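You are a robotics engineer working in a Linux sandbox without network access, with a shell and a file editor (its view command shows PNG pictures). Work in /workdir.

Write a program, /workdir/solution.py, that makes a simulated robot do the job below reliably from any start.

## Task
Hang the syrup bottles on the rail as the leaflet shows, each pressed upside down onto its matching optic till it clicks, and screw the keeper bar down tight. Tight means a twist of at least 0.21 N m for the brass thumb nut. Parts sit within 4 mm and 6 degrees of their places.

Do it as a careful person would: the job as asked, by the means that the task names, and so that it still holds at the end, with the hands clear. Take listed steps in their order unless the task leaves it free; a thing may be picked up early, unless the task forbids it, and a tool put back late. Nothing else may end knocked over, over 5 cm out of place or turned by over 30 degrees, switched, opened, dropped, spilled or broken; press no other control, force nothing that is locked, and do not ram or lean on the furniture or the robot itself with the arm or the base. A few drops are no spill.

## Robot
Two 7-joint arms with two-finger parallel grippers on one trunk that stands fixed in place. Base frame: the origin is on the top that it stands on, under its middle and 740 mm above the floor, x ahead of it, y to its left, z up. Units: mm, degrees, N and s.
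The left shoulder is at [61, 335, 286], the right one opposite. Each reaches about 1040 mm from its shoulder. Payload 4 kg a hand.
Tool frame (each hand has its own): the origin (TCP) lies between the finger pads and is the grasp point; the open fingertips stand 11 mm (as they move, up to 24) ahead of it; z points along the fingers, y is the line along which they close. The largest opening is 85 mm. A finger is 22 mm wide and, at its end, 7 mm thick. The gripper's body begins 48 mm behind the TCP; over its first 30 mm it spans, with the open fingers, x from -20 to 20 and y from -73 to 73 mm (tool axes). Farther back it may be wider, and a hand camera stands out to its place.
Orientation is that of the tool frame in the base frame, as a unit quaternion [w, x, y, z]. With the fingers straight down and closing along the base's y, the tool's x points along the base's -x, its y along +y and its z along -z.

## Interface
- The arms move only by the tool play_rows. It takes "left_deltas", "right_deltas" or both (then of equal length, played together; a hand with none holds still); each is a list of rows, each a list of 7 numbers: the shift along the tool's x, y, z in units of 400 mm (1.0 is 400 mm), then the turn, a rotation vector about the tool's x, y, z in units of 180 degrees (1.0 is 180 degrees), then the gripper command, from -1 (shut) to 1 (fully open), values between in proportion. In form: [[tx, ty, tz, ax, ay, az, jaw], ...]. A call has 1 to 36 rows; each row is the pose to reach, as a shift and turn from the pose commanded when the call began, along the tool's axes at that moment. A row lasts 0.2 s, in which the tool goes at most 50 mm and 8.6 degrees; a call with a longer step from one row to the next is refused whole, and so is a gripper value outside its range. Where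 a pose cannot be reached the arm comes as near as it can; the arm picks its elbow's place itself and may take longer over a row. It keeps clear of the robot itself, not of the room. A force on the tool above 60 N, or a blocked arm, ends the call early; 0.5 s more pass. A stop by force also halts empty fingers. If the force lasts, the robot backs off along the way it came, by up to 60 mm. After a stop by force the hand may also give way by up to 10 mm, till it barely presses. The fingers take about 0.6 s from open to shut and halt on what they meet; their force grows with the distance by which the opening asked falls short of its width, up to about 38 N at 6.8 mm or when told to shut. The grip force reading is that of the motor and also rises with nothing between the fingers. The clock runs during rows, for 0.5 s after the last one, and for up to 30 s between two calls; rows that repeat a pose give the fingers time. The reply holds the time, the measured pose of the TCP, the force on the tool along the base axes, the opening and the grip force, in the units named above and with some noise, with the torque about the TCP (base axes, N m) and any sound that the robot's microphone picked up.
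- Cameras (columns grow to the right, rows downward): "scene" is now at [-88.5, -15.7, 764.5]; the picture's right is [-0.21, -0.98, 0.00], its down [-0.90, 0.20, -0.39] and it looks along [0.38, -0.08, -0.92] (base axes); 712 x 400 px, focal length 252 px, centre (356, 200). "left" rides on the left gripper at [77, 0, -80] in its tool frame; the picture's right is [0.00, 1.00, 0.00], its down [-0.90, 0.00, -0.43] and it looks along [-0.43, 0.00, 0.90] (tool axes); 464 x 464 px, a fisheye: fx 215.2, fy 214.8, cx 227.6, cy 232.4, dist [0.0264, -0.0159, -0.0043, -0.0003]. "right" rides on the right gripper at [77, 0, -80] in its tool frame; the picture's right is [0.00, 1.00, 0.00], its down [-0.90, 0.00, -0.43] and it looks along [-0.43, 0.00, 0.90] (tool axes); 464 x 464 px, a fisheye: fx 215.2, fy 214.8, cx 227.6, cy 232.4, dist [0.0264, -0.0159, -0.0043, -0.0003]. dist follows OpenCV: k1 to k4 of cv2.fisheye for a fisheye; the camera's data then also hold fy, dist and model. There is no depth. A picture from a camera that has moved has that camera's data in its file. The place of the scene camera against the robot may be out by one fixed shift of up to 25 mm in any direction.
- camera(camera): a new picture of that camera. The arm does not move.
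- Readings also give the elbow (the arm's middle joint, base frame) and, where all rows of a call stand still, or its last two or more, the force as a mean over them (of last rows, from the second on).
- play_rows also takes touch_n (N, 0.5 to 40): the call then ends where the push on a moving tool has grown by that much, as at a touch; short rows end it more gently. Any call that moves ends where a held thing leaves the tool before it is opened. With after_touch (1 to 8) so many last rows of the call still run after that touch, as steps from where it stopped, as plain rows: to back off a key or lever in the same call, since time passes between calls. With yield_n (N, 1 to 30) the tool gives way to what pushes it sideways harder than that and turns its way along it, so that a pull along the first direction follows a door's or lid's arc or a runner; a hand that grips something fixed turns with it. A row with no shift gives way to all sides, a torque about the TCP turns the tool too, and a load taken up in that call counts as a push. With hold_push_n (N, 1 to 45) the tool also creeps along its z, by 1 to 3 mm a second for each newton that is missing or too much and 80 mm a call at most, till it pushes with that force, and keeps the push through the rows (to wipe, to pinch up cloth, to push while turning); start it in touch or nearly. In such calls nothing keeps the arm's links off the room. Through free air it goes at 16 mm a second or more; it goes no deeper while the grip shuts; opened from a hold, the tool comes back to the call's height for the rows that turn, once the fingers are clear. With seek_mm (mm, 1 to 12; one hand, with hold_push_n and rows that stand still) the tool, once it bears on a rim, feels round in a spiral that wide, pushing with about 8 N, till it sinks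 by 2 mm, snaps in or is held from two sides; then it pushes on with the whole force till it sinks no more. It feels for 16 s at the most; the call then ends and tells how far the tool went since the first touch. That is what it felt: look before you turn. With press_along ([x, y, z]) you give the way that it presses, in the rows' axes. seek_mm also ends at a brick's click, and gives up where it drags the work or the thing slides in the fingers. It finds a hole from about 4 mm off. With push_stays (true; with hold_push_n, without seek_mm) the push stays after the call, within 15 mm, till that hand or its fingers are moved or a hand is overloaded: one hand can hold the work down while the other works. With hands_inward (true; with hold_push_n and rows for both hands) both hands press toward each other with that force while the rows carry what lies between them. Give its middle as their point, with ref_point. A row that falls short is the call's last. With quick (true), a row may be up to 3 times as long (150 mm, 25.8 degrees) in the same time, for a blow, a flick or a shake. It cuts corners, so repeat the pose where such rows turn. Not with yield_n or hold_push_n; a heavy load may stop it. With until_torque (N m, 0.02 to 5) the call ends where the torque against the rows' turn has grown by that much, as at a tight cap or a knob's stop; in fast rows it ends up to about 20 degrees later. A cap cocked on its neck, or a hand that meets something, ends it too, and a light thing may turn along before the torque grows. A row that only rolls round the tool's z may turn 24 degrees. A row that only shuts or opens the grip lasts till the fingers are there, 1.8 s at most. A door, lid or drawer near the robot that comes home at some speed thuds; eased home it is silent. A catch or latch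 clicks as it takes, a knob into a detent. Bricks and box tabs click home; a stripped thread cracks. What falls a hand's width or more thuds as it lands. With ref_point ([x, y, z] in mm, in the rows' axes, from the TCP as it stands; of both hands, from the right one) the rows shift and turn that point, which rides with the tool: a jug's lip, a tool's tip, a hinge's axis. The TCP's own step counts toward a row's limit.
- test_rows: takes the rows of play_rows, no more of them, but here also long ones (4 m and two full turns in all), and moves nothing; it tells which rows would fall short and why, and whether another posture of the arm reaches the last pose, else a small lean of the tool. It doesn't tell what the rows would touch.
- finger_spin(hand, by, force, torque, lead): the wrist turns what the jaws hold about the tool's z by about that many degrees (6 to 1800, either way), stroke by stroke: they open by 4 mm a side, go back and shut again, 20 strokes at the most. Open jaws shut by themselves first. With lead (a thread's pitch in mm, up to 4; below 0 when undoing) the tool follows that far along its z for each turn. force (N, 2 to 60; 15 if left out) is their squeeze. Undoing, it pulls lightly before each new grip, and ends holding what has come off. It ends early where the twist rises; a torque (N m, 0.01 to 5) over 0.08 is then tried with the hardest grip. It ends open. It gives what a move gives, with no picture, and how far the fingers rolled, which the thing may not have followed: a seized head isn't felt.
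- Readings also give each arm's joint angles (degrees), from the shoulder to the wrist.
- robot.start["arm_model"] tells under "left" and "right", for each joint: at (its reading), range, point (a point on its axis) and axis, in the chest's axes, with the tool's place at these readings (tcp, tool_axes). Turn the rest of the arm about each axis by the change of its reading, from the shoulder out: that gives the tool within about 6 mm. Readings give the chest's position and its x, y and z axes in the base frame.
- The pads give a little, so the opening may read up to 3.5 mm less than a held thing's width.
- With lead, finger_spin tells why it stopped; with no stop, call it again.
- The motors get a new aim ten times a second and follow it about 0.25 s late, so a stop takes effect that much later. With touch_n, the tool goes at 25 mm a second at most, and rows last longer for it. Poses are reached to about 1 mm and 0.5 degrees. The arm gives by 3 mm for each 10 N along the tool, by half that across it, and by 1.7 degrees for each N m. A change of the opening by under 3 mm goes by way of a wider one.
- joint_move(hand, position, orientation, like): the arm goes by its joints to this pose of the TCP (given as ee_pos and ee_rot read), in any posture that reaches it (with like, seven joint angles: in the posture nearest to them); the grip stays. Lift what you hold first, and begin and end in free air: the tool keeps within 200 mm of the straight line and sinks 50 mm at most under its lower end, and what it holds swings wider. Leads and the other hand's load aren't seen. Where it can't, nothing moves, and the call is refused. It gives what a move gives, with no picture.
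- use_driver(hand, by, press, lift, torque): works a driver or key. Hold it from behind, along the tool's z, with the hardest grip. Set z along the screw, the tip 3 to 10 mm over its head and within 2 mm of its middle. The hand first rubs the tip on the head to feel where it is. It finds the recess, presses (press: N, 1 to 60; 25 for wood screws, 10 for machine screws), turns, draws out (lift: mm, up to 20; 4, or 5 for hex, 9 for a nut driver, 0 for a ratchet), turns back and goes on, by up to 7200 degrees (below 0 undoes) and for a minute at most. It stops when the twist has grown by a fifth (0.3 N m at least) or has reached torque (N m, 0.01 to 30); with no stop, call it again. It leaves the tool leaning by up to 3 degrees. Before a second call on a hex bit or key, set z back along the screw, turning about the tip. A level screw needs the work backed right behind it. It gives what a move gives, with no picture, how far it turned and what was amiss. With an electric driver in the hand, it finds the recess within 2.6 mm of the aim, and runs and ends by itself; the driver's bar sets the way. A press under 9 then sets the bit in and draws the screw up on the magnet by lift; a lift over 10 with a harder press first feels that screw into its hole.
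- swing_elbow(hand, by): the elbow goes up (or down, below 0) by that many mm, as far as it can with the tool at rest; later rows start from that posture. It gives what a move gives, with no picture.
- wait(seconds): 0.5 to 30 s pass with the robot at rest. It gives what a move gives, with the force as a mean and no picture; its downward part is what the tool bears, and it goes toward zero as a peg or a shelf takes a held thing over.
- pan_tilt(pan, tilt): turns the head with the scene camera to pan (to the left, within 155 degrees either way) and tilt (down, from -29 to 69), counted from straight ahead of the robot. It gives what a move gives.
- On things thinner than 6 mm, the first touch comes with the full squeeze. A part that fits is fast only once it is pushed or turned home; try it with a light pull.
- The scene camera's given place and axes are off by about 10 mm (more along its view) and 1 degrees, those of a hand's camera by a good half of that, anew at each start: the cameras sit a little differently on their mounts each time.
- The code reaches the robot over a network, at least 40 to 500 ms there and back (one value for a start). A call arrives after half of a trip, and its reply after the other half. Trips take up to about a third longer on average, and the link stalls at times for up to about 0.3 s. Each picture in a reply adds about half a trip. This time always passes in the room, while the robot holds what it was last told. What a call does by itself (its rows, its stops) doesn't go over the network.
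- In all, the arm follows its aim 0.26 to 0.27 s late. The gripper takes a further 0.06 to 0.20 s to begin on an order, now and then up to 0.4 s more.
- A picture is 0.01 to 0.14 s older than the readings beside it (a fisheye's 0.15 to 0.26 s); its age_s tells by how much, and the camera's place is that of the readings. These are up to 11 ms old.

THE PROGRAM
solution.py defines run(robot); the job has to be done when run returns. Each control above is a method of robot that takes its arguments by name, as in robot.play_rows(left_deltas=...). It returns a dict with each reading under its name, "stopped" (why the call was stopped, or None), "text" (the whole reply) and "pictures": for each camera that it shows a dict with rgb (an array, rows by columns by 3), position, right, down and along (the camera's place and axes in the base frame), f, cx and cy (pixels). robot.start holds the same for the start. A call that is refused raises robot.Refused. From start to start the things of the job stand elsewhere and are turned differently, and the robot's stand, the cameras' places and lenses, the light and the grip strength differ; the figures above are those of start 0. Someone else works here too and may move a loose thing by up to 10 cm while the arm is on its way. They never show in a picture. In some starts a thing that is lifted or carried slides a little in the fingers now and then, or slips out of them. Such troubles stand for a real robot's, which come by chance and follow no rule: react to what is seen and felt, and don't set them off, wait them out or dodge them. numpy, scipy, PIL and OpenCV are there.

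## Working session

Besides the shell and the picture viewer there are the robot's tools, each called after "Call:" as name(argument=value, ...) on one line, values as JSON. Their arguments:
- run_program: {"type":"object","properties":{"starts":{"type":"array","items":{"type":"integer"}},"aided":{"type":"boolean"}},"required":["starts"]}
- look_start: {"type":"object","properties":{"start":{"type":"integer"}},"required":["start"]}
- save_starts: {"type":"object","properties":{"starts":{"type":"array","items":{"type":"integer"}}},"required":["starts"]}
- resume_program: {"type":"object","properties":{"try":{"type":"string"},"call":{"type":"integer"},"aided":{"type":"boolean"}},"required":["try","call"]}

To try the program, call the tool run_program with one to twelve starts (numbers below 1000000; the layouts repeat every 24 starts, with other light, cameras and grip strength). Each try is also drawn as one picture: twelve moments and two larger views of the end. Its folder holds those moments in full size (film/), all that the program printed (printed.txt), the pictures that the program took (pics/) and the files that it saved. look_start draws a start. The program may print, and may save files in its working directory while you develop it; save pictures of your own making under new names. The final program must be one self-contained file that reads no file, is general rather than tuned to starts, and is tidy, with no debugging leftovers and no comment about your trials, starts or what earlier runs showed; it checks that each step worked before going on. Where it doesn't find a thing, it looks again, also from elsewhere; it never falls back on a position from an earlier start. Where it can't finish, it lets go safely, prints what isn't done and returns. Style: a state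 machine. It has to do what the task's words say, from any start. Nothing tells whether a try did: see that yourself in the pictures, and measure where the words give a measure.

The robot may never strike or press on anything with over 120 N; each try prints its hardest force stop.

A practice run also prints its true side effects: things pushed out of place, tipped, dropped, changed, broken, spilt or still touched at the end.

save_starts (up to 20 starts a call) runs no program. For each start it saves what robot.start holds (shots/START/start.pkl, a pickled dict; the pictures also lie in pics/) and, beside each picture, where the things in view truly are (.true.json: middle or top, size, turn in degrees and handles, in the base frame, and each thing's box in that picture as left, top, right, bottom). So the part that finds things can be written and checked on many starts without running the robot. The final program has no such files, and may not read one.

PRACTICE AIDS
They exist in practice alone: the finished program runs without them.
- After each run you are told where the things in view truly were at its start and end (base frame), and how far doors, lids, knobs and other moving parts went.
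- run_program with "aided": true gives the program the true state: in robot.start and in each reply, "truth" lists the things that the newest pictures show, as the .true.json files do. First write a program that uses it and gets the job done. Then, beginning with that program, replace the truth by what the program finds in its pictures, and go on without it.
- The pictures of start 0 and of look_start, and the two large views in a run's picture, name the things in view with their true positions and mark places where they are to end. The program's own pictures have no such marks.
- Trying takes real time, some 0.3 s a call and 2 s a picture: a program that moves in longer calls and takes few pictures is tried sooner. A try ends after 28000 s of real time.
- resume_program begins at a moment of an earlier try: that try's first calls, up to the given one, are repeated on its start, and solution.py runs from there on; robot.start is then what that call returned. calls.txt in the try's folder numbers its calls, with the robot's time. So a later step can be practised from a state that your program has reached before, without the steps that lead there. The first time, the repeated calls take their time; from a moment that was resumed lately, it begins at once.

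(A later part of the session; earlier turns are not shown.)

```bash
cd /workdir && cat src/i_find.py src/k_scene.py src/l_planner.py
```

```text
SURE, LIKELY = 0.6, 0.53
CELL = 4.0
GROUND = np.stack(np.meshgrid(np.arange(-200, 600, CELL), np.arange(-900, 600, CELL), [0.0], indexing="ij"), -1)[:, :, 0]


def rough_calibration(view):
    """Learn a camera's place from the finger pads in its picture, and the table's hue in it."""
    (pads, rest), screens = view.screens, view.screens
    view.screens = [rest]
    at, _ = search(pads, [view], [], [np.eye(4)], lattice((16, 2), (16, 2), (22, 2.5)), blur=2.5)
    at, _ = search(pads, [view], [], [at], lattice((3, 0.75), (3, 0.75), (4.5, 1.5)))
    view.camera.mount = pose(-at[:3, 3] @ MOUNT[:3, :3])
    fit({pads: [0.01] * 6}, [view], [], cameras=[view.camera])
    view.screens = screens
    points = view.tool[:3, 3] * [0, 1, 0] + 280 * EX + lattice((100, 10), (200, 10))
    red, blue = view.hues
    view.camera.table_hue = float(np.median(sample(blue - red, view.project(points[view.in_sight(points, screens)]))))


def chart(views, tone, z):
    """How far the views agree that there is this tone at each place of the ground grid, at this height."""
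    points = (GROUND + z * EZ).reshape(-1, 3)
    total, weight = np.zeros(len(points)), np.full(len(points), 0.05)
    for view in views:
        pixels = view.project(points)
        w = np.minimum(view.scale(points), 0.6) * sample(view.clear, pixels)
        total, weight = total + w * sample(view.tones[tone], pixels), weight + w
    return np.float32(total / weight).reshape(GROUND.shape[:2])


def spread(image, x, y=None):
    return cv2.GaussianBlur(image, (0, 0), (y or x) / CELL, sigmaY=x / CELL)


def peaks(image, count, apart):
    top = (image == ndimage.maximum_filter(image, int(2 * apart / CELL) + 1)) & (image > 0.1 * image.max())
    return GROUND[top][np.argsort(-image[top])[:count]]


def best_of(thing, views, others, trials, freedom=ON_TABLE, blur=1.5):
    """Search each trial (seeds, moves), fit the most promising ones, and return the best thing with its merit."""
    found = sorted((search(thing, views, others, *trial, blur) for trial in trials), key=lambda f: -f[1])
    best = (None, -1.0)
    for at, rough in found[:3]:
        if rough > found[0][1] - 0.05:
            candidate = thing.moved(at)
            fit({candidate: freedom}, views, others)
            best = max(best, (candidate, merit(candidate, views, others)), key=lambda f: f[1])
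    return best


def find_stand(views, others):
    """The stand, by its three labels in a row."""
    labels = [spread(chart(views, colour, 8.3), 9, 14) for colour in COLOURS]
    cells = int(PITCH / CELL)
    rows = np.max([np.roll(a, cells, 1) * b * np.roll(c, -cells, 1) for a, b, c in itertools.permutations(labels)], axis=0)
    trials = [([upright(*label, yaw) @ upright(-47, 0) for yaw in range(-10, 11, 2)], lattice((9, 3), (15, 3)))
              for label in peaks(rows, 2, 60)]
    return best_of(Thing("stand", SHAPES["stand"], np.eye(4)), views, others, trials, blur=2.0)


def read_labels(stand, views):
    """Where each colour belongs along the rail."""
    def strength(colour, y):
        points = apply(stand.at, (47, y, 8.3) + lattice((6, 2), (28, 2)))
        return sum(sample(view.tones[colour], view.project(points[view.in_sight(points, view.screens, stand)])).sum() for view in views)

    strengths = {(colour, y): strength(colour, y) for colour in COLOURS for y in (-PITCH, 0, PITCH)}
    return dict(max((list(zip(COLOURS, ys)) for ys in itertools.permutations((-PITCH, 0, PITCH))),
                    key=lambda order: sum(strengths[place] for place in order)))


def find_leaflet(views, others):
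    """The leaflet's board, by the red and the green bottle in its view from above."""
    red, green = (spread(chart(views, colour, 36), 16) for colour in ("red", "green"))
    pairs = np.roll(red, 11, 1) * np.roll(green, -11, 1) * (clearance(others, GROUND + 30 * EZ) > 30)
    lean = pose((17, -101, 6.8), turn(EY, -30))
    trials = [([upright(*panel, yaw) @ lean for yaw in range(-24, 41, 4)], lattice((24, 6), (24, 6)))
              for panel in peaks(pairs, 3, 50)]
    return best_of(Thing("leaflet", SHAPES["leaflet"], np.eye(4)), views, others, trials, blur=2.0)


def clearance(things, points):
    flat = points.reshape(-1, 3)
    return np.min([t.shape.distance(apply(inverse(t.at), flat)) for t in things], axis=0).reshape(points.shape[:-1])


def on_table(stand, points, margin=0.0):
    x, y, _ = np.moveaxis(apply(inverse(stand.at), points), -1, 0)
    return (x > TABLE_BACK + margin) & (x < TABLE_FRONT - margin) & (np.abs(y) < TABLE_SIDE - margin)


# For each kind: the tone that gives it away, that tone's height and radius, and the step in which its turn is tried.
SIGNS = {"bottle": ("own", 100, 20, 360), "optic": ("own", 77, 19, 20), "bracket": ("grey", 38, 16, 15),
         "sleeve": ("bore", 45, 5, 360), "nut": ("bore", 18, 5, 360)}


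def find_part(part, views, others, allowed):
    """A part that stands on the table, anywhere on the allowed cells of the ground grid."""
    tone, z, radius, step = SIGNS[part.kind]
    image = chart(views, part.colour if tone == "own" else tone, z)
    image = (spread(image, 0.6 * radius) - spread(image, 1.8 * radius)) * allowed
    lit = image > 0
    image[lit] *= clearance(others, GROUND[lit] + z * EZ * (tone != "bore")) > 9
    places = peaks(image, 8 if tone == "bore" else 4, max(12, 1.5 * radius))
    best = (None, 0.0)
    for place in places:
        near = nearest_views(place + z * EZ, views, others)
        turns = [upright(*place, yaw) for yaw in range(0, 360, 3 * step)]
        at, _ = search(part, near, others, turns, lattice((15, 3), (15, 3)), 2.0)
        turns = [at @ upright(0, 0, 0, yaw) for yaw in range(0, 360, step)]
        best = max(best, best_of(part, near, others, [(turns, lattice((4, 2), (4, 2)))]), key=lambda f: f[1])
        if best[1] > SURE:
            break
    return best


def label_turn(bottle, views, others):
    """How far a bottle must be turned about its axis for its label to lie as seen, and how clearly that shows."""
    angles = np.arange(0, 360, 2)
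    normals = turn(EZ, angles) @ EX
    own = (24.4 * normals[:, None] + np.arange(28, 76, 5)[:, None] * EZ).reshape(-1, 3)
    evidence = np.zeros(len(angles))
    for view in views:
        at = view.place_of(bottle)
        points = apply(at, own)
        toward = view.eye[:3, 3] - points
        outward = np.repeat(normals @ at[:3, :3].T, len(own) // len(angles), 0)
        facing = np.sum(unit(toward - (toward @ at[:3, 2])[:, None] * at[:3, 2]) * outward, 1)
        weight = ramp(facing, 0.35, 0.7) * ramp(np.sum(unit(toward) * outward, 1), 0.1, 0.4) * view.scale(points)
        weight *= view.in_sight(points, view.blockers(bottle, others))
        red, blue = (sample(hue, view.project(points)) for hue in view.hues)
        tint = {"green": -red, "yellow": -0.4 * blue, "red": 0.6 * red}[bottle.colour]
        body = view.project(apply(at, lattice((8, 4), (8, 4)) + 92 * EZ))
        red, blue = (np.median(sample(hue, body)) for hue in view.hues)
        full = {"green": -red, "yellow": -0.4 * blue, "red": 0.6 * red}[bottle.colour]
        evidence += (weight * np.clip(1 - 2.5 * tint / max(full, 0.15), -1, 1)).reshape(len(angles), -1).mean(1)
    fits = (np.abs(wrap(angles[:, None] - angles)) <= LABEL_ARC) @ evidence
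    rival = fits[np.abs(wrap(angles - angles[fits.argmax()])) >= 10].max()
    return float(wrap(angles[fits.argmax()])), float(fits.max() - rival)


def find_bar(bar, views, others, allowed):
    """The bar, flat or tipped off its rest."""
    blobs, count = ndimage.label((chart(views, "blue", 16) * allowed) > 0.3)
    if not count:
        return None, 0.0
    points = GROUND[blobs == np.bincount(blobs.ravel())[1:].argmax() + 1]
    along = np.linalg.svd(points - points.mean(0), full_matrices=False)[2][0]
    reach = points @ along
    middle = points.mean(0) + along * ((reach.max() + reach.min()) / 2 - reach.mean())
    level = upright(*middle[:2], 0, wrap(np.degrees(np.arctan2(along[1], along[0])) - 90, 180))
    trials = [([level @ pose(z * EZ, turn(EY, tilt)) @ upright(0, 0, -BAR_THICKNESS / 2)], lattice((6, 2), (12, 3)))
              for z, tilt in ((16, 0), (4, 0), (11, 30), (11, -30))]
    return best_of(bar, views, others, trials, (5, 5, 2, 0.5, 8, 3))


def find_rest(bar, views, others):
    """The bar's rest, near the bar."""
    rest = Thing("rest", SHAPES["rest"], np.eye(4))
    near = nearest_views(bar.middle, views, others)
    trials = [([upright(*bar.middle[:2]) @ upright(x, 0)], lattice((3, 3), (120, 4))) for x in steps(72, 9)]
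    return best_of(rest, near, others, trials)


def calibrate(views, things, others):
    """Fit both cameras' mounts together with the finger pads and these things on the table."""
    free, screens = {thing: ON_TABLE for thing in things}, [view.screens for view in views]
    for hand, view in {view.hand: view for view in views}.items():
        free[Thing("pads", view.screens[0].shape, np.eye(4), hand=hand)] = (0.3, 0.3, 0.3, 0.05, 0.05, 0.05)
    for view in views:
        view.screens = view.screens[1:]
    fit(free, views, others, (4, 4, 3, 3, 2, 2, 1.5, 1.5), list({view.camera: None for view in views}))
    for view, own in zip(views, screens):
        view.screens = own


def follow_part(part, view, others):
    """A loose part near its last pose, from one close picture."""
    turns = [part.pivot @ upright(0, 0, 0, yaw) @ inverse(part.pivot) @ part.at
             for yaw in ((0, -5, 5) if part.kind in ("bracket", "optic") else (0,))]
    freedom = (5, 5, 1, 0.5, 8, 3) if part.kind == "bar" else ON_TABLE[:5] + (5 if len(turns) > 1 else 0.02,)
    return best_of(part, [view], others, [(turns, lattice((6, 1.5), (6, 1.5)))], freedom)


def follow_held(part, view, others):
    """A part in the fingers: where it was, unless the picture clearly shows that it has slid or swung."""
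    options = [best_of(part, [view], others, [([part.at], STILL)], IN_FINGERS)]
    for swings, doubt in (((0,), 0.05), ((-12, -8, -4, 4, 8, 12), 0.12)):
        seeds = [pose(rotation=turn(EY, angle)) @ part.at for angle in swings]
        found, merit_found = best_of(part, [view], others, [(seeds, lattice((12, 1), (0, 1), (12, 1)))], SLID)
        options.append((found, merit_found - doubt))
    return max(options, key=lambda option: option[1])
class Slot:
    """A place on the stand, and the part that sits there."""

    def __init__(self, kind, y, colour=None):
        self.kind, self.y, self.colour, self.part = kind, y, colour, None

    def __str__(self):
        side = "left" if self.y > 0 else "right" if self.y < 0 else "middle"
        return self.kind if self.kind == "bar" else f"{self.colour or side} {self.kind}"


class Scene:
    """What is known of the table: the stand and its slots, the other fixed things, and the parts."""

    def __init__(self):
        self.stand, self.slots = None, []
        self.fixtures, self.parts = robot_body(), []

    def set_stand(self, stand, order):
        """Take in the stand, with its slots in the leaflet's order."""
        self.stand = stand
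        self.fixtures.append(stand)
        self.slots = ([Slot("bracket", y) for y in order.values()]
                      + [Slot(kind, y, colour) for kind in ("optic", "bottle") for colour, y in order.items()]
                      + [Slot("sleeve", -POST_Y), Slot("sleeve", POST_Y), Slot("bar", 0.0)]
                      + [Slot("nut", -POST_Y), Slot("nut", POST_Y)])

    @property
    def things(self):
        return self.fixtures + self.parts

    @property
    def loose(self):
        return without(self.parts, *[slot.part for slot in self.slots])

    @property
    def wall(self):
        return self.stand.at[0, 3] + TABLE_BACK if self.stand else -200.0

    @property
    def next_slots(self):
        """The empty slots of the first step that is not done."""
        empty = [slot for slot in self.slots if slot.part is None]
        return [slot for slot in empty if slot.kind == empty[0].kind]

    def seat(self, slot):
        return self.stand.at @ seat(slot.kind, slot.y)

    def support(self, slot):
        """The thing that bears the slot's part."""
        below = {"optic": "bracket", "bottle": "optic"}.get(slot.kind)
        return next((other.part for other in self.slots if (other.kind, other.y) == (below, slot.y)), self.stand)

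    @property
    def free_ground(self):
        """The cells of the ground grid on which a part can stand and be seen."""
        free = on_table(self.stand, GROUND)
        for leaflet in (t for t in self.fixtures if t.kind == "leaflet"):
            x, y, _ = np.moveaxis(apply(inverse(upright(*leaflet.at[:2, 3], 0, yaw_of(leaflet.at))), GROUND), -1, 0)
            free &= (x > 0) | (np.abs(y) > 215 - 0.4 * x)
        return free
PARKED = {"left": np.array([0.0, -12, 90, 88, 0, 90, 0]), "right": np.array([0.0, -12, 90, 88, 0, 90, 0])}
GOOD, NO_WAY = 8.0, -99.0


class Leg:
    """One carry: a hand takes the part by a grip and brings it to goal, a slot's seat or a place on the table."""

    def __init__(self, part, hand, grasp, grip, goal, slot=None):
        self.part, self.hand, self.grasp, self.grip, self.goal, self.slot = part, hand, grasp, grip, goal, slot

    @property
    def rise(self):
        return OVERLAP[self.part.kind] + HOVER if self.slot else LIFT


def grip_frame(part):
    """The frame to which a part's grips refer: its own, but level for a bar that lies tipped."""
    if part.kind != "bar":
        return part.at
    return upright(*part.middle, yaw_of(part.at @ upright(0, 0, 0, 90)) - 90) @ upright(0, 0, -BAR_THICKNESS / 2)


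class Planner:
    """Chooses hands, grips and postures, for a scene in which the idle arm is parked."""

    def __init__(self, scene, arms):
        self.scene, self.arms = scene, arms

    def space(self, hand, opening, part=None):
        other = HANDS[hand == HANDS[0]]
        return Space(self.arms[hand], [t for t in without(self.scene.things, part) if not t.hand],
                     self.arms[other].balls(PARKED[other], FULL_OPENING), self.scene.wall, opening)

    def strokes(self, hand, part, opening, tools, rise, placing):
        """Rate the strokes that take the part up, or put it down, at these tool poses."""
        space = self.space(hand, opening, part)
        raised, back = shifted(tools, rise * EZ), tools @ pose(-BACK * EZ)
        stations = [tools, *((raised, back) if placing else (back, raised)), tools @ pose(-BACK / 2 * EZ)]
        return rate_strokes(space, stations)

    def merits(self, hand, part, grasp, places, rise=LIFT, grips=slice(None)):
        """The merit of each grip (columns) with the part at each place (rows)."""
        tools = places[:, None] @ grasp.grips[grips]
        _, first, same = np.unique(tools.reshape(-1, 16).round(3) + 0.0, axis=0, return_index=True, return_inverse=True)
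        index, merit, _ = self.strokes(hand, part, grasp.opening, tools.reshape(-1, 4, 4)[first], rise, False)
        best = np.full(len(first), NO_WAY)
        np.maximum.at(best, index, merit)
        return best[same].reshape(tools.shape[:2])

    def picks(self, part):
        return {(hand, grasp): self.merits(hand, part, grasp, grip_frame(part)[None])[0]
                for hand in HANDS for grasp in GRASPS[part.kind]}

    def goals(self, slot):
        return np.array([self.scene.seat(slot) @ upright(0, 0, 0, yaw) for yaw in SYMMETRIES.get(slot.kind, [0])])

    def places(self, slot, part=None):
        part = part or Thing(slot.kind, SHAPES[slot.kind], np.eye(4))
        return {(hand, grasp): self.merits(hand, part, grasp, self.goals(slot), OVERLAP[slot.kind] + HOVER)
                for hand in HANDS for grasp in GRASPS[slot.kind] if grasp.seats}

    def direct(self, part, slot, picks, places):
        """The best single carry to the slot, with its merit."""
        best = (NO_WAY / 2, None)
        for (hand, grasp), merits in places.items():
            both = np.minimum(merits, picks[hand, grasp]) - grasp.costs
            i, j = np.unravel_index(both.argmax(), both.shape)
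            if both[i, j] > best[0]:
                best = (both[i, j], Leg(part, hand, grasp, grasp.grips[j], self.goals(slot)[i], slot))
        return best

    def spots(self, part, count=14):
        """Roomy places on the table, spread out, the nearest to the part and the stand first."""
        points = GROUND[::5, ::5].reshape(-1, 3)
        points = points[on_table(self.scene.stand, points, 90) & (points[:, 0] > 120)]
        others = [t for t in without(self.scene.things, part) if not t.hand]
        room = np.minimum(clearance(others, points + 10 * EZ), 110)
        worth = room - (norm(points - part.middle) + norm(points - self.scene.stand.middle)) / 20
        chosen = []
        for point in points[room > 55][np.argsort(-worth[room > 55])]:
            if len(chosen) < count and all(norm(point - other) > 70 for other in chosen):
                chosen.append(point)
        return chosen

    def has_room(self, part, at):
        balls = np.array(LOAD_BALLS[part.kind], float)
        centres = apply(at, balls[:, :3])
        others = [t for t in without(self.scene.things, part) if not t.hand]
        return (clearance(others, centres) - balls[:, 3]).min() > 25 and on_table(self.scene.stand, centres, 60).all()

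    def by_table(self, part, picks, places):
        """The best carry to a place on the table from which a second one reaches the slot, with its merit."""
        def shortlist(merits, grasp):
            worth = merits - grasp.costs
            return np.argsort(-worth)[:min(8, int((merits > NO_WAY).sum()))]

        places = {way: merits.max(0) for way, merits in places.items()}
        best = (NO_WAY / 2, None)
        for spot in self.spots(part):
            stops = np.array([at for at in (upright(*spot, yaw) for yaw in range(0, 360, 30)) if self.has_room(part, at)])
            onward = np.full(len(stops), NO_WAY)
            for (hand, grasp), merits in places.items():
                some = shortlist(merits, grasp)
                if len(some) and len(stops):
                    worth = np.minimum(self.merits(hand, part, grasp, stops, grips=some), merits[some]) - grasp.costs[some]
                    onward = np.maximum(onward, worth.max(1))
            stops, onward = stops[onward > best[0]], onward[onward > best[0]]
            for (hand, grasp), merits in picks.items():
                some = shortlist(merits, grasp)
                if len(some) and len(stops):
                    worth = np.minimum(self.merits(hand, part, grasp, stops, grips=some), merits[some]) - grasp.costs[some]
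                    worth = np.minimum(worth, onward[:, None]) + 0.1 * np.maximum(worth, onward[:, None])
                    i, j = np.unravel_index(worth.argmax(), worth.shape)
                    if worth[i, j] > best[0]:
                        best = (worth[i, j], Leg(part, hand, grasp, grasp.grips[some[j]], stops[i]))
            if best[0] > GOOD + 8:
                break
        return best

    def next_leg(self, slots, parts):
        """The next carry toward one of these slots, the hardest slot first; None if there is none."""
        picks = {part: self.picks(part) for part in parts}
        places = {slot: self.places(slot, next((p for p in parts if slot.colour and p.colour == slot.colour), None))
                  for slot in slots}
        ease = {slot: max((m - way[1].costs).max() for way, m in places[slot].items()) for slot in slots}
        for slot in sorted((slot for slot in slots if ease[slot] > NO_WAY / 2), key=ease.get):
            fitting = [part for part in parts if part.colour == slot.colour]
            flat = [part for part in fitting if part.kind != "bar" or part.at[2, 2] > 0.98]
            best = max([(NO_WAY / 2, None)] + [self.direct(part, slot, picks[part], places[slot]) for part in flat],
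                       key=lambda option: option[0])
            if best[0] < min(GOOD, ease[slot] - 6) and fitting:
                part = max(fitting, key=lambda p: max((m - way[1].costs).max() for way, m in picks[p].items()))
                detour = self.by_table(part, picks[part], places[slot])
                best = detour if detour[0] > best[0] + 8 else best
            if best[1]:
                best[1].merit = (best[0], ease[slot])
                return best[1]
        return None
```

```bash
cd /workdir && cat src/m_rig.py src/n_pilot.py src/p_job.py src/z_run.py
```

```text
class Setback(Exception):
    """A step did not work out; the job takes stock and tries again."""


class Hand:
    """One arm with its gripper and camera: what it reads, and the calls that move it."""

    def __init__(self, name, rig):
        self.name, self.rig, self.arm = name, rig, Arm(name, rig.robot.start)
        self.camera, self.opening = Camera(name), FULL_OPENING
        self.bias = np.zeros(3)

    def read(self, what):
        return np.array(self.rig.now[f"{self.name}_{what}"], float)

    @property
    def joints(self):
        return self.read("joint angles")

    @property
    def width(self):
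        return float(self.read("gripper_width"))

    @property
    def gape(self):
        """The distance between the pads' faces, which give a little under a grip."""
        return self.width + (1.5 if self.opening == 0 else 0.0)

    @property
    def force(self):
        return self.read("mean force" if f"{self.name}_mean force" in self.rig.now else "ft_force")

    @property
    def tool(self):
        return pose(self.read("ee_pos") + self.bias, Rotation.from_quat(np.roll(self.read("ee_rot"), -1)).as_matrix())

    def view(self, picture):
        return View(picture, self.camera, gripper(self.name, self.gape))

    def picture(self):
        self.rig.call("wait", seconds=0.5)
        view = self.view(self.rig.call("camera", camera=self.name)["pictures"][self.name])
        self.bias = view.tool[:3, 3] - self.read("ee_pos")
        return view

    def step(self, change, pace=25.0, rest=0, **options):
        """Move straight by change (a pose in the tool's frame), pace mm a row. Returns why it stopped, if it did."""
        way = untwist(change)
        count = int(np.clip(max(norm(way[:3]) / pace, norm(way[3:]) / min(7.0, pace / 2)) + 1, 1, 36 - rest))
        shares = np.r_[np.arange(1, count + 1) / count, np.ones(rest)]
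        rows = [[*(s * way / np.repeat([400, 180], 3)).tolist(), self.opening / 42.5 - 1] for s in shares]
        return self.rig.call("play_rows", **{f"{self.name}_deltas": rows}, **options)["stopped"]

    def shift(self, by, **options):
        return self.step(pose(np.asarray(by, float) @ self.tool[:3, :3]), **options)

    def move(self, goal, start=None, **options):
        """Move through free air to a pose."""
        stopped = self.step(inverse(self.tool if start is None else start) @ goal, **options)
        if stopped:
            raise Setback(f"the {self.name} hand was stopped: {stopped}")

    def home_in(self, goal, drop):
        """Sink by stages to a pose from drop mm over it, taking out at each stage what the arm has missed."""
        for left in (drop, 0.66 * drop, 0.33 * drop, 0, 0, 0):
            miss = untwist(inverse(self.tool) @ shifted(goal, left * EZ))
            if left == 0 and norm((self.tool - goal)[:2, 3]) < 0.3 and norm(miss[:3]) < 1 and norm(miss[3:]) < 0.4:
                return
            self.move(shifted(goal, left * EZ), pace=10, rest=1)

    def open_to(self, opening):
        if opening != self.opening:
            self.opening = opening
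            self.step(np.eye(4), rest=1)

    def press(self, force, **options):
        """Push straight down with this force. Returns the reply."""
        self.step(np.eye(4), rest=7, hold_push_n=force, press_along=(-self.tool[2, :3]).tolist(), **options)
        return self.rig.now

    def swing(self, goal, depth=0):
        """Go straight through joint space, in stretches short enough to leave the arm no choice."""
        start = self.joints
        count = int((np.abs(goal - start) / [45, 35, 45, 45, 60, 45, 100]).max()) + 1
        for i in range(1, count + 1):
            q = start + (goal - start) * i / count
            tool = self.arm.forward(q)[0][0]
            try:
                reply = self.rig.call("joint_move", hand=self.name, position=tool[:3, 3].tolist(), like=q.tolist(),
                                      orientation=np.roll(Rotation.from_matrix(tool[:3, :3]).as_quat(), 1).tolist())
            except self.rig.robot.Refused as refusal:
                if depth == 2:
                    raise Setback(f"the {self.name} arm found no way: {refusal}") from refusal
                self.swing((self.joints + q) / 2, depth + 1)
                self.swing(q, depth + 1)
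                continue
            if reply["stopped"]:
                raise Setback(f"the {self.name} arm was stopped: {reply['stopped']}")


class Rig:
    """The robot, with its newest readings."""

    def __init__(self, robot):
        self.robot, self.now = robot, robot.start
        self.hands = {name: Hand(name, self) for name in HANDS}

    def call(self, control, **arguments):
        reply = getattr(self.robot, control)(**arguments)
        if "left_ee_pos" in reply:
            self.now = reply
        return reply

    def other(self, hand):
        return self.hands[HANDS[hand.name == HANDS[0]]]
HEADROOM = 180.0


class Pilot:
    """Takes the arms through free space, one at a time, with the other one parked."""

    def __init__(self, rig, scene, planner):
        self.rig, self.scene, self.planner = rig, scene, planner
        self.rng = np.random.default_rng(0)
        self.unseen = [Thing("unseen", make_solid(((-400, 520), (-900, 450), (0, 255))), np.eye(4))]

    def space(self, hand):
        other = self.rig.other(hand)
        load = next(((t.kind, t.at) for t in self.scene.parts if t.hand == hand.name), None)
        return Space(hand.arm, [t for t in self.scene.things if not t.hand] + self.unseen,
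                     other.arm.balls(other.joints, other.width), self.scene.wall, max(hand.width, hand.opening), load)

    def travel(self, hand, postures):
        """Go to the first of these postures to which there is a way."""
        space = self.space(hand)
        for posture in postures[:4]:
            path = space.route(hand.joints, posture, self.rng)
            if path:
                for waypoint in path[1:]:
                    hand.swing(waypoint)
                return
        raise Setback(f"the {hand.name} arm has no way to its goal")

    def park(self, hand):
        posture = np.r_[PARKED[hand.name][:6], np.clip(hand.joints[6], -120, 120)]
        if np.abs(hand.joints - posture)[:6].max() > 10:
            self.travel(hand, [posture])

    def engage(self, name):
        hand = self.rig.hands[name]
        self.park(self.rig.other(hand))
        return hand

    @staticmethod
    def effort(hand, postures):
        return np.abs(postures - hand.joints) @ [1, 1, 1, 1, 0.6, 0.6, 0.3] / 60

    def enter(self, hand, part, opening, tools, rise, placing):
        """Go to the entry of the best stroke to one of these tool poses; returns that pose's index."""
        index, merit, postures = self.planner.strokes(hand.name, part, opening, tools, rise, placing)
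        if not len(index):
            raise Setback(f"the {hand.name} hand has no room for the {part}")
        best = np.argsort(self.effort(hand, postures) - merit)
        best = best[index[best] == index[best[0]]]
        self.travel(hand, postures[best])
        return index[best[0]]

    def look_from(self, hand, tool):
        """A picture from this tool pose."""
        postures, _ = hand.arm.postures(tool[None])
        postures = postures[(hand.arm.room(postures) > 8) & (self.space(hand).gap(postures) > 15)]
        self.travel(hand, postures[np.argsort(self.effort(hand, postures))])
        return hand.picture()

    def look_at(self, point, distance, leans, worth):
        """A picture of a point from above the loose things; worth rates the directions from the point to the eye."""
        turns = np.array([grip((0, 0, 0), heading, lean, 0) for heading in range(0, 360, 20) for lean in leans])
        outward = -(turns @ MOUNT)[:, :3, 2]
        tools = shifted(turns, point + distance * outward - (turns @ MOUNT)[:, :3, 3])
        tools[:, 2, 3] = np.maximum(tools[:, 2, 3], HEADROOM + 15)
        eyes = (tools @ MOUNT)[:, :3, 3]
        around = point + lattice((20, 20), (20, 20))
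        others = [t for t in self.scene.things if not t.hand and t.shape.distance(apply(inverse(t.at), point[None]))[0] > 5]
        clear = np.array([1 - np.any([t.shape.hides(apply(inverse(t.at), around), apply(inverse(t.at), eye))
                                      for t in others], axis=0).mean() for eye in eyes])
        value = worth(unit(eyes - point)) + 40 * clear
        options = []
        for hand in self.rig.hands.values():
            space = self.planner.space(hand.name, FULL_OPENING)
            index, merit, postures = rate_strokes(space, [tools])
            rating = value[index] + np.minimum(merit, 24) - self.effort(hand, postures) - 30 * (space.gap(postures) < 20)
            best = np.argsort(-rating)[:4]
            options += [(rating[best[0]], hand.name, postures[best])] if len(best) else []
        if not options:
            raise Setback("no hand can look there")
        _, name, postures = max(options, key=lambda option: option[0])
        hand = self.engage(name)
        hand.open_to(FULL_OPENING)
        self.travel(hand, postures)
        return hand.picture()
SURVEY = [("right", (310, -290, 335), 180), ("right", (290, -620, 335), 180), ("right", (210, -570, 340), 90),
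          ("left", (310, -70, 335), 180), ("left", (290, 210, 335), 180), ("left", (200, 90, 340), -90)]
KIT = ([(kind, colour) for kind in ("bottle", "optic") for colour in COLOURS]
       + [("bar", None)] + [("bracket", None)] * 3 + [("nut", None)] * 2 + [("sleeve", None)] * 2)
THREAD_PITCH, TIGHT = 1.25, 0.3
PRESS = {"bracket": 15, "optic": 10, "bottle": 35, "sleeve": 10, "bar": 12, "nut": 8}


class GiveUp(Exception):
    """The job cannot be finished."""


class Job:
    """The state machine: each state is a method that returns the next one."""

    def __init__(self, robot):
        self.rig, self.scene = Rig(robot), Scene()
        self.planner = Planner(self.scene, {name: hand.arm for name, hand in self.rig.hands.items()})
        self.pilot = Pilot(self.rig, self.scene, self.planner)
        self.missing = [Thing(kind, SHAPES[kind], None, colour) for kind, colour in KIT]
        self.views, self.labelled = [], []
        self.leg = self.hand = None
        self.setbacks = 0

    def run(self):
        state = self.survey
        while state:
            try:
                state = state()
            except Setback as setback:
                print(f"Setback: {setback}.")
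                self.setbacks += 1
                state = self.recover
            except GiveUp as reason:
                print(f"Giving up: {reason}.")
                return

    def recover(self):
        raise GiveUp("no recovery")

    def survey(self):
        """Look over the whole table, and find the stand and the leaflet."""
        scene = self.scene
        self.views = [hand.view(self.rig.robot.start["pictures"][name]) for name, hand in self.rig.hands.items()]
        for view in self.views:
            rough_calibration(view)
        for name, position, heading in SURVEY:
            self.views.append(self.pilot.look_from(self.pilot.engage(name), grip(position, heading, 0, 0)))
        stand, merit_found = find_stand(self.views, scene.things)
        if merit_found < 0.45:
            raise GiveUp("the stand was not found")
        calibrate(self.views, [stand], scene.things)
        scene.set_stand(stand, read_labels(stand, self.views))
        leaflet, merit_found = find_leaflet(self.views, scene.things)
        if merit_found > 0.45:
            scene.fixtures.append(leaflet)
        self.take_stock()
        calibrate(self.views, [stand] + [part for part in scene.parts if part.kind != "bar"], scene.things)
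        self.pilot.unseen = []
        return self.search

    def take_stock(self):
        """Look for the missing parts in the pictures that are still true."""
        scene = self.scene
        for part in list(self.missing):
            found, merit_found = (find_bar if part.kind == "bar" else find_part)(
                part.moved(np.eye(4)), self.views, scene.things, scene.free_ground)
            if merit_found > LIKELY:
                self.missing.remove(part)
                scene.parts.append(found)
                if part.kind == "bar" and all(t.kind != "rest" for t in scene.fixtures):
                    rest, merit_found = find_rest(found, self.views, scene.things)
                    scene.fixtures += [rest] * (merit_found > 0.35)

    def search(self):
        """Look again, from elsewhere each time, until no part is missing."""
        sweep = itertools.cycle(apply(self.scene.stand.at, [(x, y, 30) for x in (140, -80) for y in (0, 300, -300, 520, -520)]))
        for number in range(16):
            if not self.missing:
                return self.choose
            last = self.missing[0]
            point = np.r_[last.middle[:2], 30] if last.at is not None and number < 3 else next(sweep)
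            seen = unit(np.array([view.eye[:3, 3] for view in self.views] + [point - EZ]) - point)
            self.views.append(self.pilot.look_at(point, 280, (0, 20), lambda way: angle_between(way[:, None], seen).min(1).clip(0, 40)))
            self.take_stock()
        raise GiveUp("not found: " + ", ".join(map(str, self.missing)))

    def choose(self):
        """Decide on the next carry."""
        slots = self.scene.next_slots
        if not slots:
            return self.finish
        self.leg = self.planner.next_leg(slots, [part for part in self.scene.loose if part.kind == slots[0].kind])
        if self.leg is None:
            raise GiveUp(f"no hand can bring the {slots[0]} to its place")
        if self.leg.part.kind == "bottle" and self.leg.part not in self.labelled:
            return self.read_label
        return self.approach

    def read_label(self):
        """Look at a bottle from the side until it is clear which way its label faces."""
        bottle = self.leg.part
        point, views = apply(bottle.at, (0, 0, 60)), []
        for _ in range(2):
            edges = turn(EZ, [-LABEL_ARC, LABEL_ARC]) @ bottle.at[:3, 0]
            seen = unit(np.array([view.eye[:3, 3] for view in views] + [point - EZ]) - point)
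            views.append(self.pilot.look_at(point, 230, (-25, -10), lambda way: 40 * (way @ edges.T).max(1)
                                            + angle_between(way[:, None], seen).min(1).clip(0, 60)))
            if not self.track(bottle, views[-1]):
                return self.search
        self.labelled.append(bottle)
        return self.choose

    def track(self, part, view):
        """Correct a loose part's pose by a new picture. If it is not there any more, it counts as missing."""
        found, merit_found = follow_part(part, view, without(self.scene.things, part))
        if merit_found > 0.45:
            part.at = found.at
            return True
        print(f"The {part} is not where it was.")
        self.lose(part)
        self.views = [view]
        self.take_stock()
        return False

    def lose(self, part):
        self.scene.parts.remove(part)
        self.missing.append(part)

    def approach(self):
        """Bring the open hand before the part, and see that the part is still there."""
        leg = self.leg
        hand = self.hand = self.pilot.engage(leg.hand)
        hand.open_to(leg.grasp.opening)
        planned = grip_frame(leg.part) @ leg.grip
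        self.pilot.enter(hand, leg.part, leg.grasp.opening, planned[None], LIFT, placing=False)
        if not self.track(leg.part, hand.picture()):
            return self.search
        change = untwist(inverse(planned) @ grip_frame(leg.part) @ leg.grip)
        return self.grasp if norm(change[:3]) < 8 and norm(change[3:]) < 8 else self.choose

    def grasp(self):
        """Take the part, and lift it."""
        leg, hand, part = self.leg, self.hand, self.leg.part
        tool = grip_frame(part) @ leg.grip
        hand.move(tool @ pose(-0.7 * BACK * EZ))
        hand.step(inverse(hand.tool) @ tool, touch_n=5)
        if norm(hand.tool[:3, 3] - tool[:3, 3]) > 4:
            raise Setback(f"the fingers met something on their way to the {part}")
        hand.open_to(0)
        if abs(hand.gape - leg.grasp.width) > 3:
            raise Setback(f"the fingers did not close on the {part}")
        in_hand = inverse(hand.tool) @ part.at
        part.at, part.hand = shifted(in_hand, (inverse(leg.grip) - in_hand)[1, 3] * EY), hand.name
        self.views = []
        hand.move(shifted(hand.tool, LIFT * EZ))
        return self.carry

    def carry(self):
        """Bring the part over its goal."""
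        leg = self.leg
        goals = self.planner.goals(leg.slot) if leg.slot else leg.goal[None]
        leg.goal = goals[self.pilot.enter(self.hand, leg.part, leg.grasp.opening, goals @ leg.grip, leg.rise, placing=True)]
        return self.align if leg.slot else self.set_down

    def set_down(self):
        """Lower the part onto the table."""
        leg, hand = self.leg, self.hand
        hand.move(shifted(leg.goal @ leg.grip, 20 * EZ))
        if not hand.shift(-32 * EZ, pace=4, touch_n=3):
            raise Setback(f"the {leg.part} did not meet the table")
        return self.release

    def sight(self):
        """Where the tool must be for the held part to sit in its slot, from a picture of both."""
        leg, scene = self.leg, self.scene
        view, support = self.hand.picture(), scene.support(leg.slot)
        others = without(scene.things, leg.part, support)
        held, merit_found = follow_held(leg.part, view, others + [support])
        if merit_found < 0.35:
            raise Setback(f"the {leg.part} is not seen in the hand")
        seen = support.moved(support.at)
        fit({held: IN_FINGERS, seen: IN_PLACE}, [view], others)
        leg.part.at = held.at
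        home = scene.stand.at @ seat(support.kind, leg.slot.y) if support is not scene.stand else support.at
        self.seat_seen = seen.at @ inverse(home) @ leg.goal
        if support.kind == "bracket":
            mouth = (TONGUE_X, 0, HOOK_UNDERSIDE)
            self.seat_seen = shifted(leg.goal, apply(self.seat_seen, mouth) - apply(leg.goal, mouth))
        return self.seat_seen @ inverse(held.at)

    def align(self):
        """Bring the part just over its seat."""
        self.hand.move(shifted(self.sight(), (OVERLAP[self.leg.part.kind] + 9) * EZ), pace=10)
        return self.insert

    def insert(self):
        """Lower the part onto its seat, feeling for the way in if it stands up on a rim, and press it home."""
        hand, kind = self.hand, self.leg.part.kind
        home = self.sight()
        hand.home_in(shifted(home, (OVERLAP[kind] + 2) * EZ), 4)
        hand.shift(-(OVERLAP[kind] + 4) * EZ, pace=3, touch_n=4)
        if kind == "nut":
            return self.screw
        if hand.tool[2, 3] > home[2, 3] + 3:
            hand.press(PRESS[kind], seek_mm=4)
        else:
            hand.press(PRESS[kind])
        self.home = home
        if hand.tool[2, 3] > home[2, 3] + 2.5:
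            raise Setback(f"the {self.leg.part} did not go home")
        return self.release

    def screw(self):
        """Run the nut down its stud until it is tight."""
        for _ in range(6):
            reply = self.rig.call("finger_spin", hand=self.hand.name, by=1800, lead=THREAD_PITCH, torque=TIGHT)
            if reply["stopped"]:
                break
        return self.release

    def release(self):
        """Open the fingers and draw back."""
        leg, hand, part = self.leg, self.hand, self.leg.part
        part.at, part.hand = self.seat_seen if leg.slot else hand.tool @ part.at, None
        if not leg.slot:
            part.at = upright(*part.at[:2, 3], 0, yaw_of(part.at))
        hand.open_to(leg.grasp.opening)
        hand.move(hand.tool @ pose(-BACK * EZ), pace=15)
        return self.inspect if leg.slot else self.settle

    def settle(self):
        """See that the part stands where it was put."""
        return self.choose if self.track(self.leg.part, self.hand.picture()) else self.search

    def inspect(self):
        """See that the part sits in its slot."""
        leg = self.leg
        view = self.hand.picture()
        fit({leg.part: LOOSELY}, [view], self.scene.things)
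        leg.slot.part = leg.part
        return self.choose

    def finish(self):
        for hand in self.rig.hands.values():
            self.pilot.park(hand)
        print("Done.")
def run(robot):
    Job(robot).run()
```

```bash
cd /workdir && cat dev/hooks.py dev/ld.py dev/p2.py; cat lg; cat /tmp/plan24; ls dev dev/scenes
```

```text
# ---- development hooks
import time as _time, pickle as _pickle
np.set_printoptions(suppress=True, precision=1, linewidth=200)
_LOG = open('log.txt', 'w')
def _log(*a): print(*a, file=_LOG, flush=True)
def _near(T, p):
    j = _JOB[0]
    T = [t for t in T or [] if j.leg and j.leg.part.kind in t['name']]
    return sorted(T, key=lambda t: norm(np.array(t['centre']) - p))[:1]
_call = Rig.call
def _logged(self, control, **k):
    self.n = getattr(self, 'n', 0) + 1
    try: r = _call(self, control, **k)
    except self.robot.Refused as e:
        self.n -= 1; _log('   refused', control, e); raise
    opts = {a: b for a, b in k.items() if a in ('touch_n', 'hold_push_n', 'seek_mm', 'by', 'torque', 'until_torque')}
    h = k.get('hand') or k.get('camera') or ('left' if 'left_deltas' in k else 'right')
    extra = [l for l in r['text'].split('\n') if not l.startswith(('left_', 'right_', 'time', 'chest', 'head', 'truth', 'picture', 'stopped', 'left joints', 'right joints')) and l.strip()]
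    if control == 'camera': self.truth = r.get('truth'); _log(f'   #{self.n} pic {h}', *[(t['centre'], t['yaw'], t.get('tilt', 0)) for t in _near(self.truth, self.now[h + '_ee_pos'])])
    elif opts or r['stopped'] or any('sound' in l or 'heard' in l for l in extra):
        _log(f'   #{self.n} {control} {opts} pos', np.array(r[h + '_ee_pos']), 'F', np.array(r[h + '_ft_force']), 'w', r[h + '_gripper_width'], '|', str(r['stopped']).replace('the force on the tool changed by as much as was asked; the commanded pose now lies on the row\'s line, as far along as the tool got', 'TOUCH'), '|', ' / '.join(extra)[:420])
    return r
Rig.call = _logged
def _state(name):
    f = getattr(Job, name)
    def g(self):
        _JOB[0] = self
        _log(f'{name} #{getattr(self.rig, "n", 0)} t={self.rig.now["time"]:.0f} cpu={_time.process_time():.0f}', *([self.leg.part, self.leg.hand, self.leg.slot, np.array(self.leg.merit), 'z', (self.leg.goal @ self.leg.grip)[:3, 2] * 10] if name == 'approach' else []))
        if name == 'choose':
            S = self.scene
            _pickle.dump(dict(things=[(t.kind, t.at, t.colour) for t in S.things[4:]], slots=[(s.kind, s.y, s.colour, S.parts.index(s.part) if s.part else None) for s in S.slots],
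                 cams={n: (h.camera.mount, h.camera.table_hue) for n, h in self.rig.hands.items()}, labelled=[S.parts.index(p) for p in self.labelled if p in S.parts]), open(f'state_{getattr(self.rig, "n", 0)}.pkl', 'wb'))
            if STOP and S.next_slots and S.next_slots[0].kind == STOP: return None
        return f(self)
    setattr(Job, name, g)
_JOB = [None]
for _n in [n for n, v in vars(Job).items() if n in 'survey search choose read_label approach grasp carry set_down align insert screw release settle inspect finish recover'.split()]: _state(_n)
_pic = Hand.picture
def _picture(self):
    v = _pic(self); j = _JOB[0]
    _pickle.dump(dict(things=[(t.kind, t.at, t.colour, t.hand) for t in j.scene.things[4:]], mount=self.camera.mount, hue=self.camera.table_hue, gape=self.gape, hand=self.name,
                      part=j.scene.things[4:].index(j.leg.part) if j.leg and j.leg.part in j.scene.things else None, truth=self.rig.truth), open(f'pic_{self.rig.n}.pkl', 'wb'))
    return v
Hand.picture = _picture
def _wrap(name):
    f = globals()[name]
    def g(part, *a, **k):
        r = f(part, *a, **k)
        if r[0] is not None and name.startswith('follow'): _log(f'   {name} {part} {r[1]:.2f} change', untwist(inverse(part.pivot) @ r[0].at @ inverse(part.at) @ part.pivot))
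        else: _log(f'   {name} {part} {r[1]:.2f}', r[0].middle if r[0] else None)
        return r
    globals()[name] = g
for _n in ('follow_part', 'follow_held', 'find_part', 'find_bar'): _wrap(_n)
_sight = Job.sight
def _sight2(self):
    r = _sight(self); d = untwist(inverse(self.leg.goal) @ self.seat_seen)
    _log('   sight: move', r[:3, 3] - self.hand.tool[:3, 3], untwist(inverse(self.hand.tool) @ r)[3:], 'seat off', d, 'in hand', untwist(self.leg.part.at @ self.leg.grip), 'home', r[:3, 3] - self.hand.bias, 'bias', self.hand.bias)
    return r
Job.sight = _sight2
_inspect = Job.inspect
def _inspect2(self):
    r = _inspect(self); _log('   seated off', untwist(inverse(self.leg.goal) @ self.leg.part.at)); return r
Job.inspect = _inspect2
_print = print
def print(*a, **k):
    _print(*a, **k)
    if 'file' not in k: _log('PRINT', *a)
STOP = None
def resume(path, n0):
    def run(robot):
        d = _pickle.loads(path); job = Job(robot); S = job.scene
        T = [Thing(k, SHAPES[k], at, c) for k, at, c in d['things']]
        S.set_stand(T[0], {c: y for k, y, c, _ in d['slots'] if k == 'optic'})
        S.fixtures += [t for t in T if t.kind in ('leaflet', 'rest')]; S.parts = [t for t in T if t.kind not in ('stand', 'leaflet', 'rest')]
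        for s, (_, _, _, i) in zip(S.slots, d['slots']): s.part = None if i is None else S.parts[i]
        for n, (m, hue) in d['cams'].items():
            h = job.rig.hands[n]; h.camera.mount, h.camera.table_hue = m, hue; h.opening = min(85.0, round(h.width))
        job.labelled = [S.parts[i] for i in d['labelled']]; job.missing = []; job.pilot.unseen = []
        job.rig.n = n0; job.survey = job.choose; job.run()
    return run
_home_in = Hand.home_in
def _home_in2(self, goal, drop):
    n = self.rig.n; _home_in(self, goal, drop); _log('   home_in', self.rig.n - n, (self.tool - goal)[:3, 3], untwist(inverse(goal) @ self.tool)[3:])
Hand.home_in = _home_in2
from dev.dv import *
import re,os
def pics(run):
    P=sorted(glob.glob(f'runs/{run}/pics/*t.png')); P=[p for p in P if not os.path.basename(p).startswith('000')]
    N=sorted(int(re.findall(r'pic_(\d+)',f)[0]) for f in glob.glob(f'runs/{run}/pic_*.pkl'))
    return dict(zip(N[::-1],P[::-1]))
def load(run,n):
    d=pickle.load(open(f'runs/{run}/pic_{n}.pkl','rb')); c=Camera(d['hand']); c.mount,c.table_hue=d['mount'],d['hue']
    v=View(V.load(pics(run)[n]),c,gripper(d['hand'],d['gape']))
    T=[Thing(k,SHAPES[k],at,col,h) for k,at,col,h in d['things']]
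    return v,robot_body()+T,(T[d['part']] if d['part'] is not None else None),d
def crop(v,t,w=70,h=None):
    c=v.project(apply(v.place_of(t),t.shape.middle)).astype(int); h=h or w
    x,y=np.clip(c[0]-w,0,464-2*w),np.clip(c[1]-h,0,464-2*h); return (x,y,x+2*w,y+2*h)
def pair(v,T,cr,s=3,gam=.55):
    return [draw(v,[],s,cr,gam,False),draw(v,T,s,cr,gam)]
from core import *
from dev.p1 import world
import pickle,time,sys,os
def scene(s):
    S=Scene(); f=f'dev/scenes/{s}.pkl'; W=world(s)
    if os.path.exists(f): fx=[Thing(k,SHAPES[k],at,c) for k,at,c in pickle.load(open(f,'rb')) if k in('stand','leaflet')]
    else:
        xy={22:(180,-40)}.get(s,(180,-240)); fx=[Thing('stand',SHAPES['stand'],upright(*xy))]
        fx.append(Thing('leaflet',SHAPES['leaflet'],upright(60,-615 if s!=22 else -450,6.8,10 if s!=22 else 0)@pose((-60*(s==22),0,0),turn(EY,-30))))
    S.set_stand(fx[0],{'green':88.,'yellow':0.,'red':-88.}); S.fixtures+=fx[1:]+[Thing('rest',SHAPES['rest'],fx[0].at@upright(220,0))]
    for w in W:
        if w.kind not in('optic','bottle'): w.colour=None
    S.parts=W; return S
def desc(leg):
    g=leg.goal@leg.grip; z=g[:3,2]
    return f"{leg.part.kind[:3]}{'' if not leg.slot else int(leg.slot.y)}{'~' if not leg.slot else ''}{leg.hand[0].upper()}{leg.merit[0]:.0f}/{leg.merit[1]:.0f}"
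def play(s):
    d=pickle.load(open(f'shots/{s}/start.pkl','rb')); S=scene(s); P=Planner(S,{h:Arm(h,d) for h in HANDS}); out=[]; t0=time.time()
    while S.next_slots and len(out)<30:
        slots=S.next_slots; parts=[p for p in S.loose if p.kind==slots[0].kind]
        leg=P.next_leg(slots,parts)
        if leg is None:
            sl=slots[0]; out.append(f'FAIL:{sl}'); sl.part=[p for p in parts if p.colour==sl.colour][0]; sl.part.at=S.seat(sl); continue
        out.append(desc(leg)); leg.part.at=leg.goal
        if leg.slot: leg.slot.part=leg.part
    print(s,f'{time.time()-t0:.0f}s',' '.join(out),flush=True)
if __name__=='__main__':
    for s in map(int,sys.argv[1:]): play(s)
#!/bin/sh
# lg RUN [n]
grep -v "find_\|^carry\|^release\|^set_down\|^grasp\|^settle\|^inspect\|^insert\|^align" runs/$1/log.txt | sed 's/  */ /g; s/play_rows //; s/| None |//; s/stopped in row //; s/\[ /[/g' | cut -c1-${3:-330} | tail -${2:-40}
5 147s bra~R10/7 bra-88R7/7 bra~R21/30 bra0L20/30 bra~R21/30 bra88L20/30 opt-88R20/20 opt88R19/24 opt0R24/30 bot~L16/16 bot-88L13/16 bot~L16/17 bot0L13/17 bot~R9/6 bot88R6/6 sle-155R27/27 sle155R24/30 bar0R23/24 nut-155R23/30 nut155L18/30
6 153s bra-88R5/7 bra0L24/30 bra~R28/30 bra88L25/30 opt~R23/20 opt-88R20/20 opt88R21/24 opt0R11/30 bot~L14/15 bot-88L11/15 bot~L16/17 bot0L13/17 bot~L9/6 bot88R6/6 sle-155R27/27 sle155R24/30 bar0R24/24 nut-155R23/30 nut155L22/30
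7 142s bra-88R7/7 bra0L25/30 bra~R24/30 bra88L21/30 opt~R22/20 opt-88R20/20 opt~R24/24 opt88R21/24 opt~R23/30 opt0R22/30 bot~R14/15 bot-88L11/15 bot~L16/17 bot0L13/17 bot~R9/6 bot88R6/6 sle-155R27/27 sle155R27/30 bar0R24/24 nut-155R23/30 nut155L23/30
8 138s bra-88R5/7 bra0L23/30 bra~R28/30 bra88L25/30 opt-88R18/20 opt88R21/24 opt~R23/30 opt0R21/30 bot~R14/15 bot-88L11/15 bot~L16/17 bot0L13/17 bot~R9/6 bot88R6/6 sle-155R27/27 sle155R27/30 bar0R24/24 nut-155R23/30 nut155L23/30
9 114s bra-88R7/7 bra0L29/30 bra~R24/30 bra88L21/30 opt-88R8/20 opt88R11/24 opt~R24/30 opt0R21/30 bot~L14/15 bot-88L11/15 bot~L12/13 bot0L9/13 bot~L6/6 bot88L3/6 sle-155R27/27 sle155L20/30 bar0R15/24 nut-155R23/30 nut155L11/30
10 124s bra-88R7/7 bra0L29/30 bra~R22/30 bra88L20/30 opt-88R20/20 opt88R21/24 opt0R22/30 bot~L14/15 bot-88L11/15 bot~L16/17 bot0L13/17 bot~L9/6 bot88R6/6 sle-155R27/27 sle155L30/30 bar0R24/24 nut-155R23/30 nut155R23/30
11 120s bra-88R7/7 bra0L23/30 bra~R25/30 bra88L22/30 opt-88R16/20 opt88R11/24 opt0R24/30 bot~L16/16 bot-88L13/16 bot~L16/17 bot0L13/17 bot~R9/6 bot88R6/6 sle-155R27/27 sle155L30/30 bar0R24/24 nut-155R23/30 nut155L23/30
12 127s bra~R10/7 bra-88R7/7 bra0L27/30 bra88L25/30 opt-88R20/20 opt88R11/24 opt~R22/30 opt0R19/30 bot~L16/16 bot-88L13/16 bot~L16/17 bot0L13/17 bot~L6/6 bot88L3/6 sle-155R27/27 sle155R30/30 bar0R24/24 nut-155R23/30 nut155L23/30
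13 115s bra~R10/7 bra-88R7/7 bra0L25/30 bra~R16/30 bra88L14/30 opt-88R9/20 opt88R11/24 opt0R24/30 bot~L16/16 bot-88L13/16 bot~L16/17 bot0L13/17 bot~L6/6 bot88L3/6 sle-155R27/27 sle155R30/30 bar0R24/24 nut-155R23/30 nut155L23/30
14 114s bra-88R7/7 bra0L30/30 bra~R28/30 bra88L25/30 opt-88R20/20 opt~R24/24 opt88R21/24 opt0R10/30 bot-88L10/16 bot~L16/17 bot0L13/17 bot~L9/6 bot88R6/6 sle-155R25/27 sle155R24/30 bar0R24/24 nut-155R23/30 nut~R22/30 nut155R23/30
15 129s bra-88R5/5 bra0R14/30 bra~R28/30 bra88L30/30 opt-88R19/20 opt88R21/24 opt0R24/30 bot~L14/15 bot-88L11/15 bot~L16/17 bot0L13/17 bot~R9/6 bot88R6/6 sle-155R27/27 sle155R30/30 bar0R24/24 nut-155R23/30 nut155L23/30
16 109s bra~R10/7 bra-88R7/7 bra~R16/30 bra0R14/30 bra~R19/30 bra88L20/30 opt-88R11/20 opt88R19/24 opt0R22/30 bot~L14/15 bot-88L11/15 bot~L16/17 bot0L13/17 bot88L1/6 sle-155R27/27 sle155R25/30 bar0R24/24 nut-155R23/30 nut155L23/30
17 142s bra-88R5/7 bra0L29/30 bra~R25/30 bra88L22/30 opt-88R20/20 opt88R21/24 opt0R22/30 bot~L15/16 bot-88L12/16 bot~L16/17 bot0L13/17 bot~R6/6 bot88L3/6 sle-155R27/27 sle155L30/30 bar0R24/24 nut-155R9/30 FAIL:left nut
18 89s bra-88R3/5 bra~R17/30 bra0R14/30 bra88L20/30 opt-88R16/20 opt88R21/24 opt0R24/30 bot~L16/16 bot-88L13/16 bot~L16/17 bot0L13/17 bot88R6/6 sle-155R24/27 sle155R24/30 bar0R24/24 nut-155R23/30 nut155L21/30
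19 77s bra~R10/7 bra-88R7/7 bra~R17/30 bra0R14/30 bra~R28/30 bra88L30/30 opt-88R20/20 opt88R21/24 opt0R24/30 bot~R16/16 bot-88L13/16 bot~L16/17 bot0L13/17 bot88R6/6 sle-155R27/27 sle155L30/30 bar0R24/24 nut-155R23/30 nut155L14/30
20 100s bra-88R7/7 bra~R17/30 bra0R14/30 bra~R31/30 bra88L28/30 opt-88R19/20 opt~R24/24 opt88R21/24 opt0R22/30 bot~R14/15 bot-88L11/15 bot~R16/17 bot0L13/17 bot~L9/6 bot88R6/6 sle-155R27/27 sle155L30/30 bar0R24/24 nut-155R23/30 FAIL:left nut
21 87s bra~R10/7 bra-88R7/7 bra0L28/30 bra88L22/30 opt-88R20/20 opt~R23/24 opt88R21/24 opt0R11/30 bot~R16/16 bot-88L13/16 bot~L16/17 bot0L13/17 bot~L9/6 bot88R6/6 sle-155R27/27 sle155L30/30 bar0R24/24 nut-155R15/30 nut~R22/30 nut155R23/30
23 86s bra~R10/7 bra-88R7/7 bra0L23/30 bra~R27/30 bra88L28/30 opt-88R20/20 opt88R19/24 opt0L14/30 bot~L14/16 bot-88L11/16 bot~L16/17 bot0L13/17 bot88L3/6 sle-155R27/27 sle155R24/30 bar0R24/24 nut-155R23/30 nut155L23/30
dev:
a.py
b1.pkl
b1.py
b2.py
b2_1.0.pkl
b2_2.0.pkl
b3.py
b4.py
bundle.py
c1.py
c2.py
c3.py
c4.py
c5.py
c6.py
c7.py
c8.py
c9.py
dv.py
e1.py
e2.py
e3.py
e4.py
e5.py
e6.py
e7.py
fake.py
hooks.py
k1.py
l1.py
l2.py
ld.py
lib0.py
p1.py
p2.py
pf.py
s1.py
scenes
shapes.py
stands.pkl
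t0.py
vis.py

dev/scenes:
0.pkl
1.pkl
10.pkl
11.pkl
15.pkl
2.pkl
20.pkl
3.pkl
4.pkl
5.pkl
6.pkl
7.pkl
8.pkl
9.pkl
```

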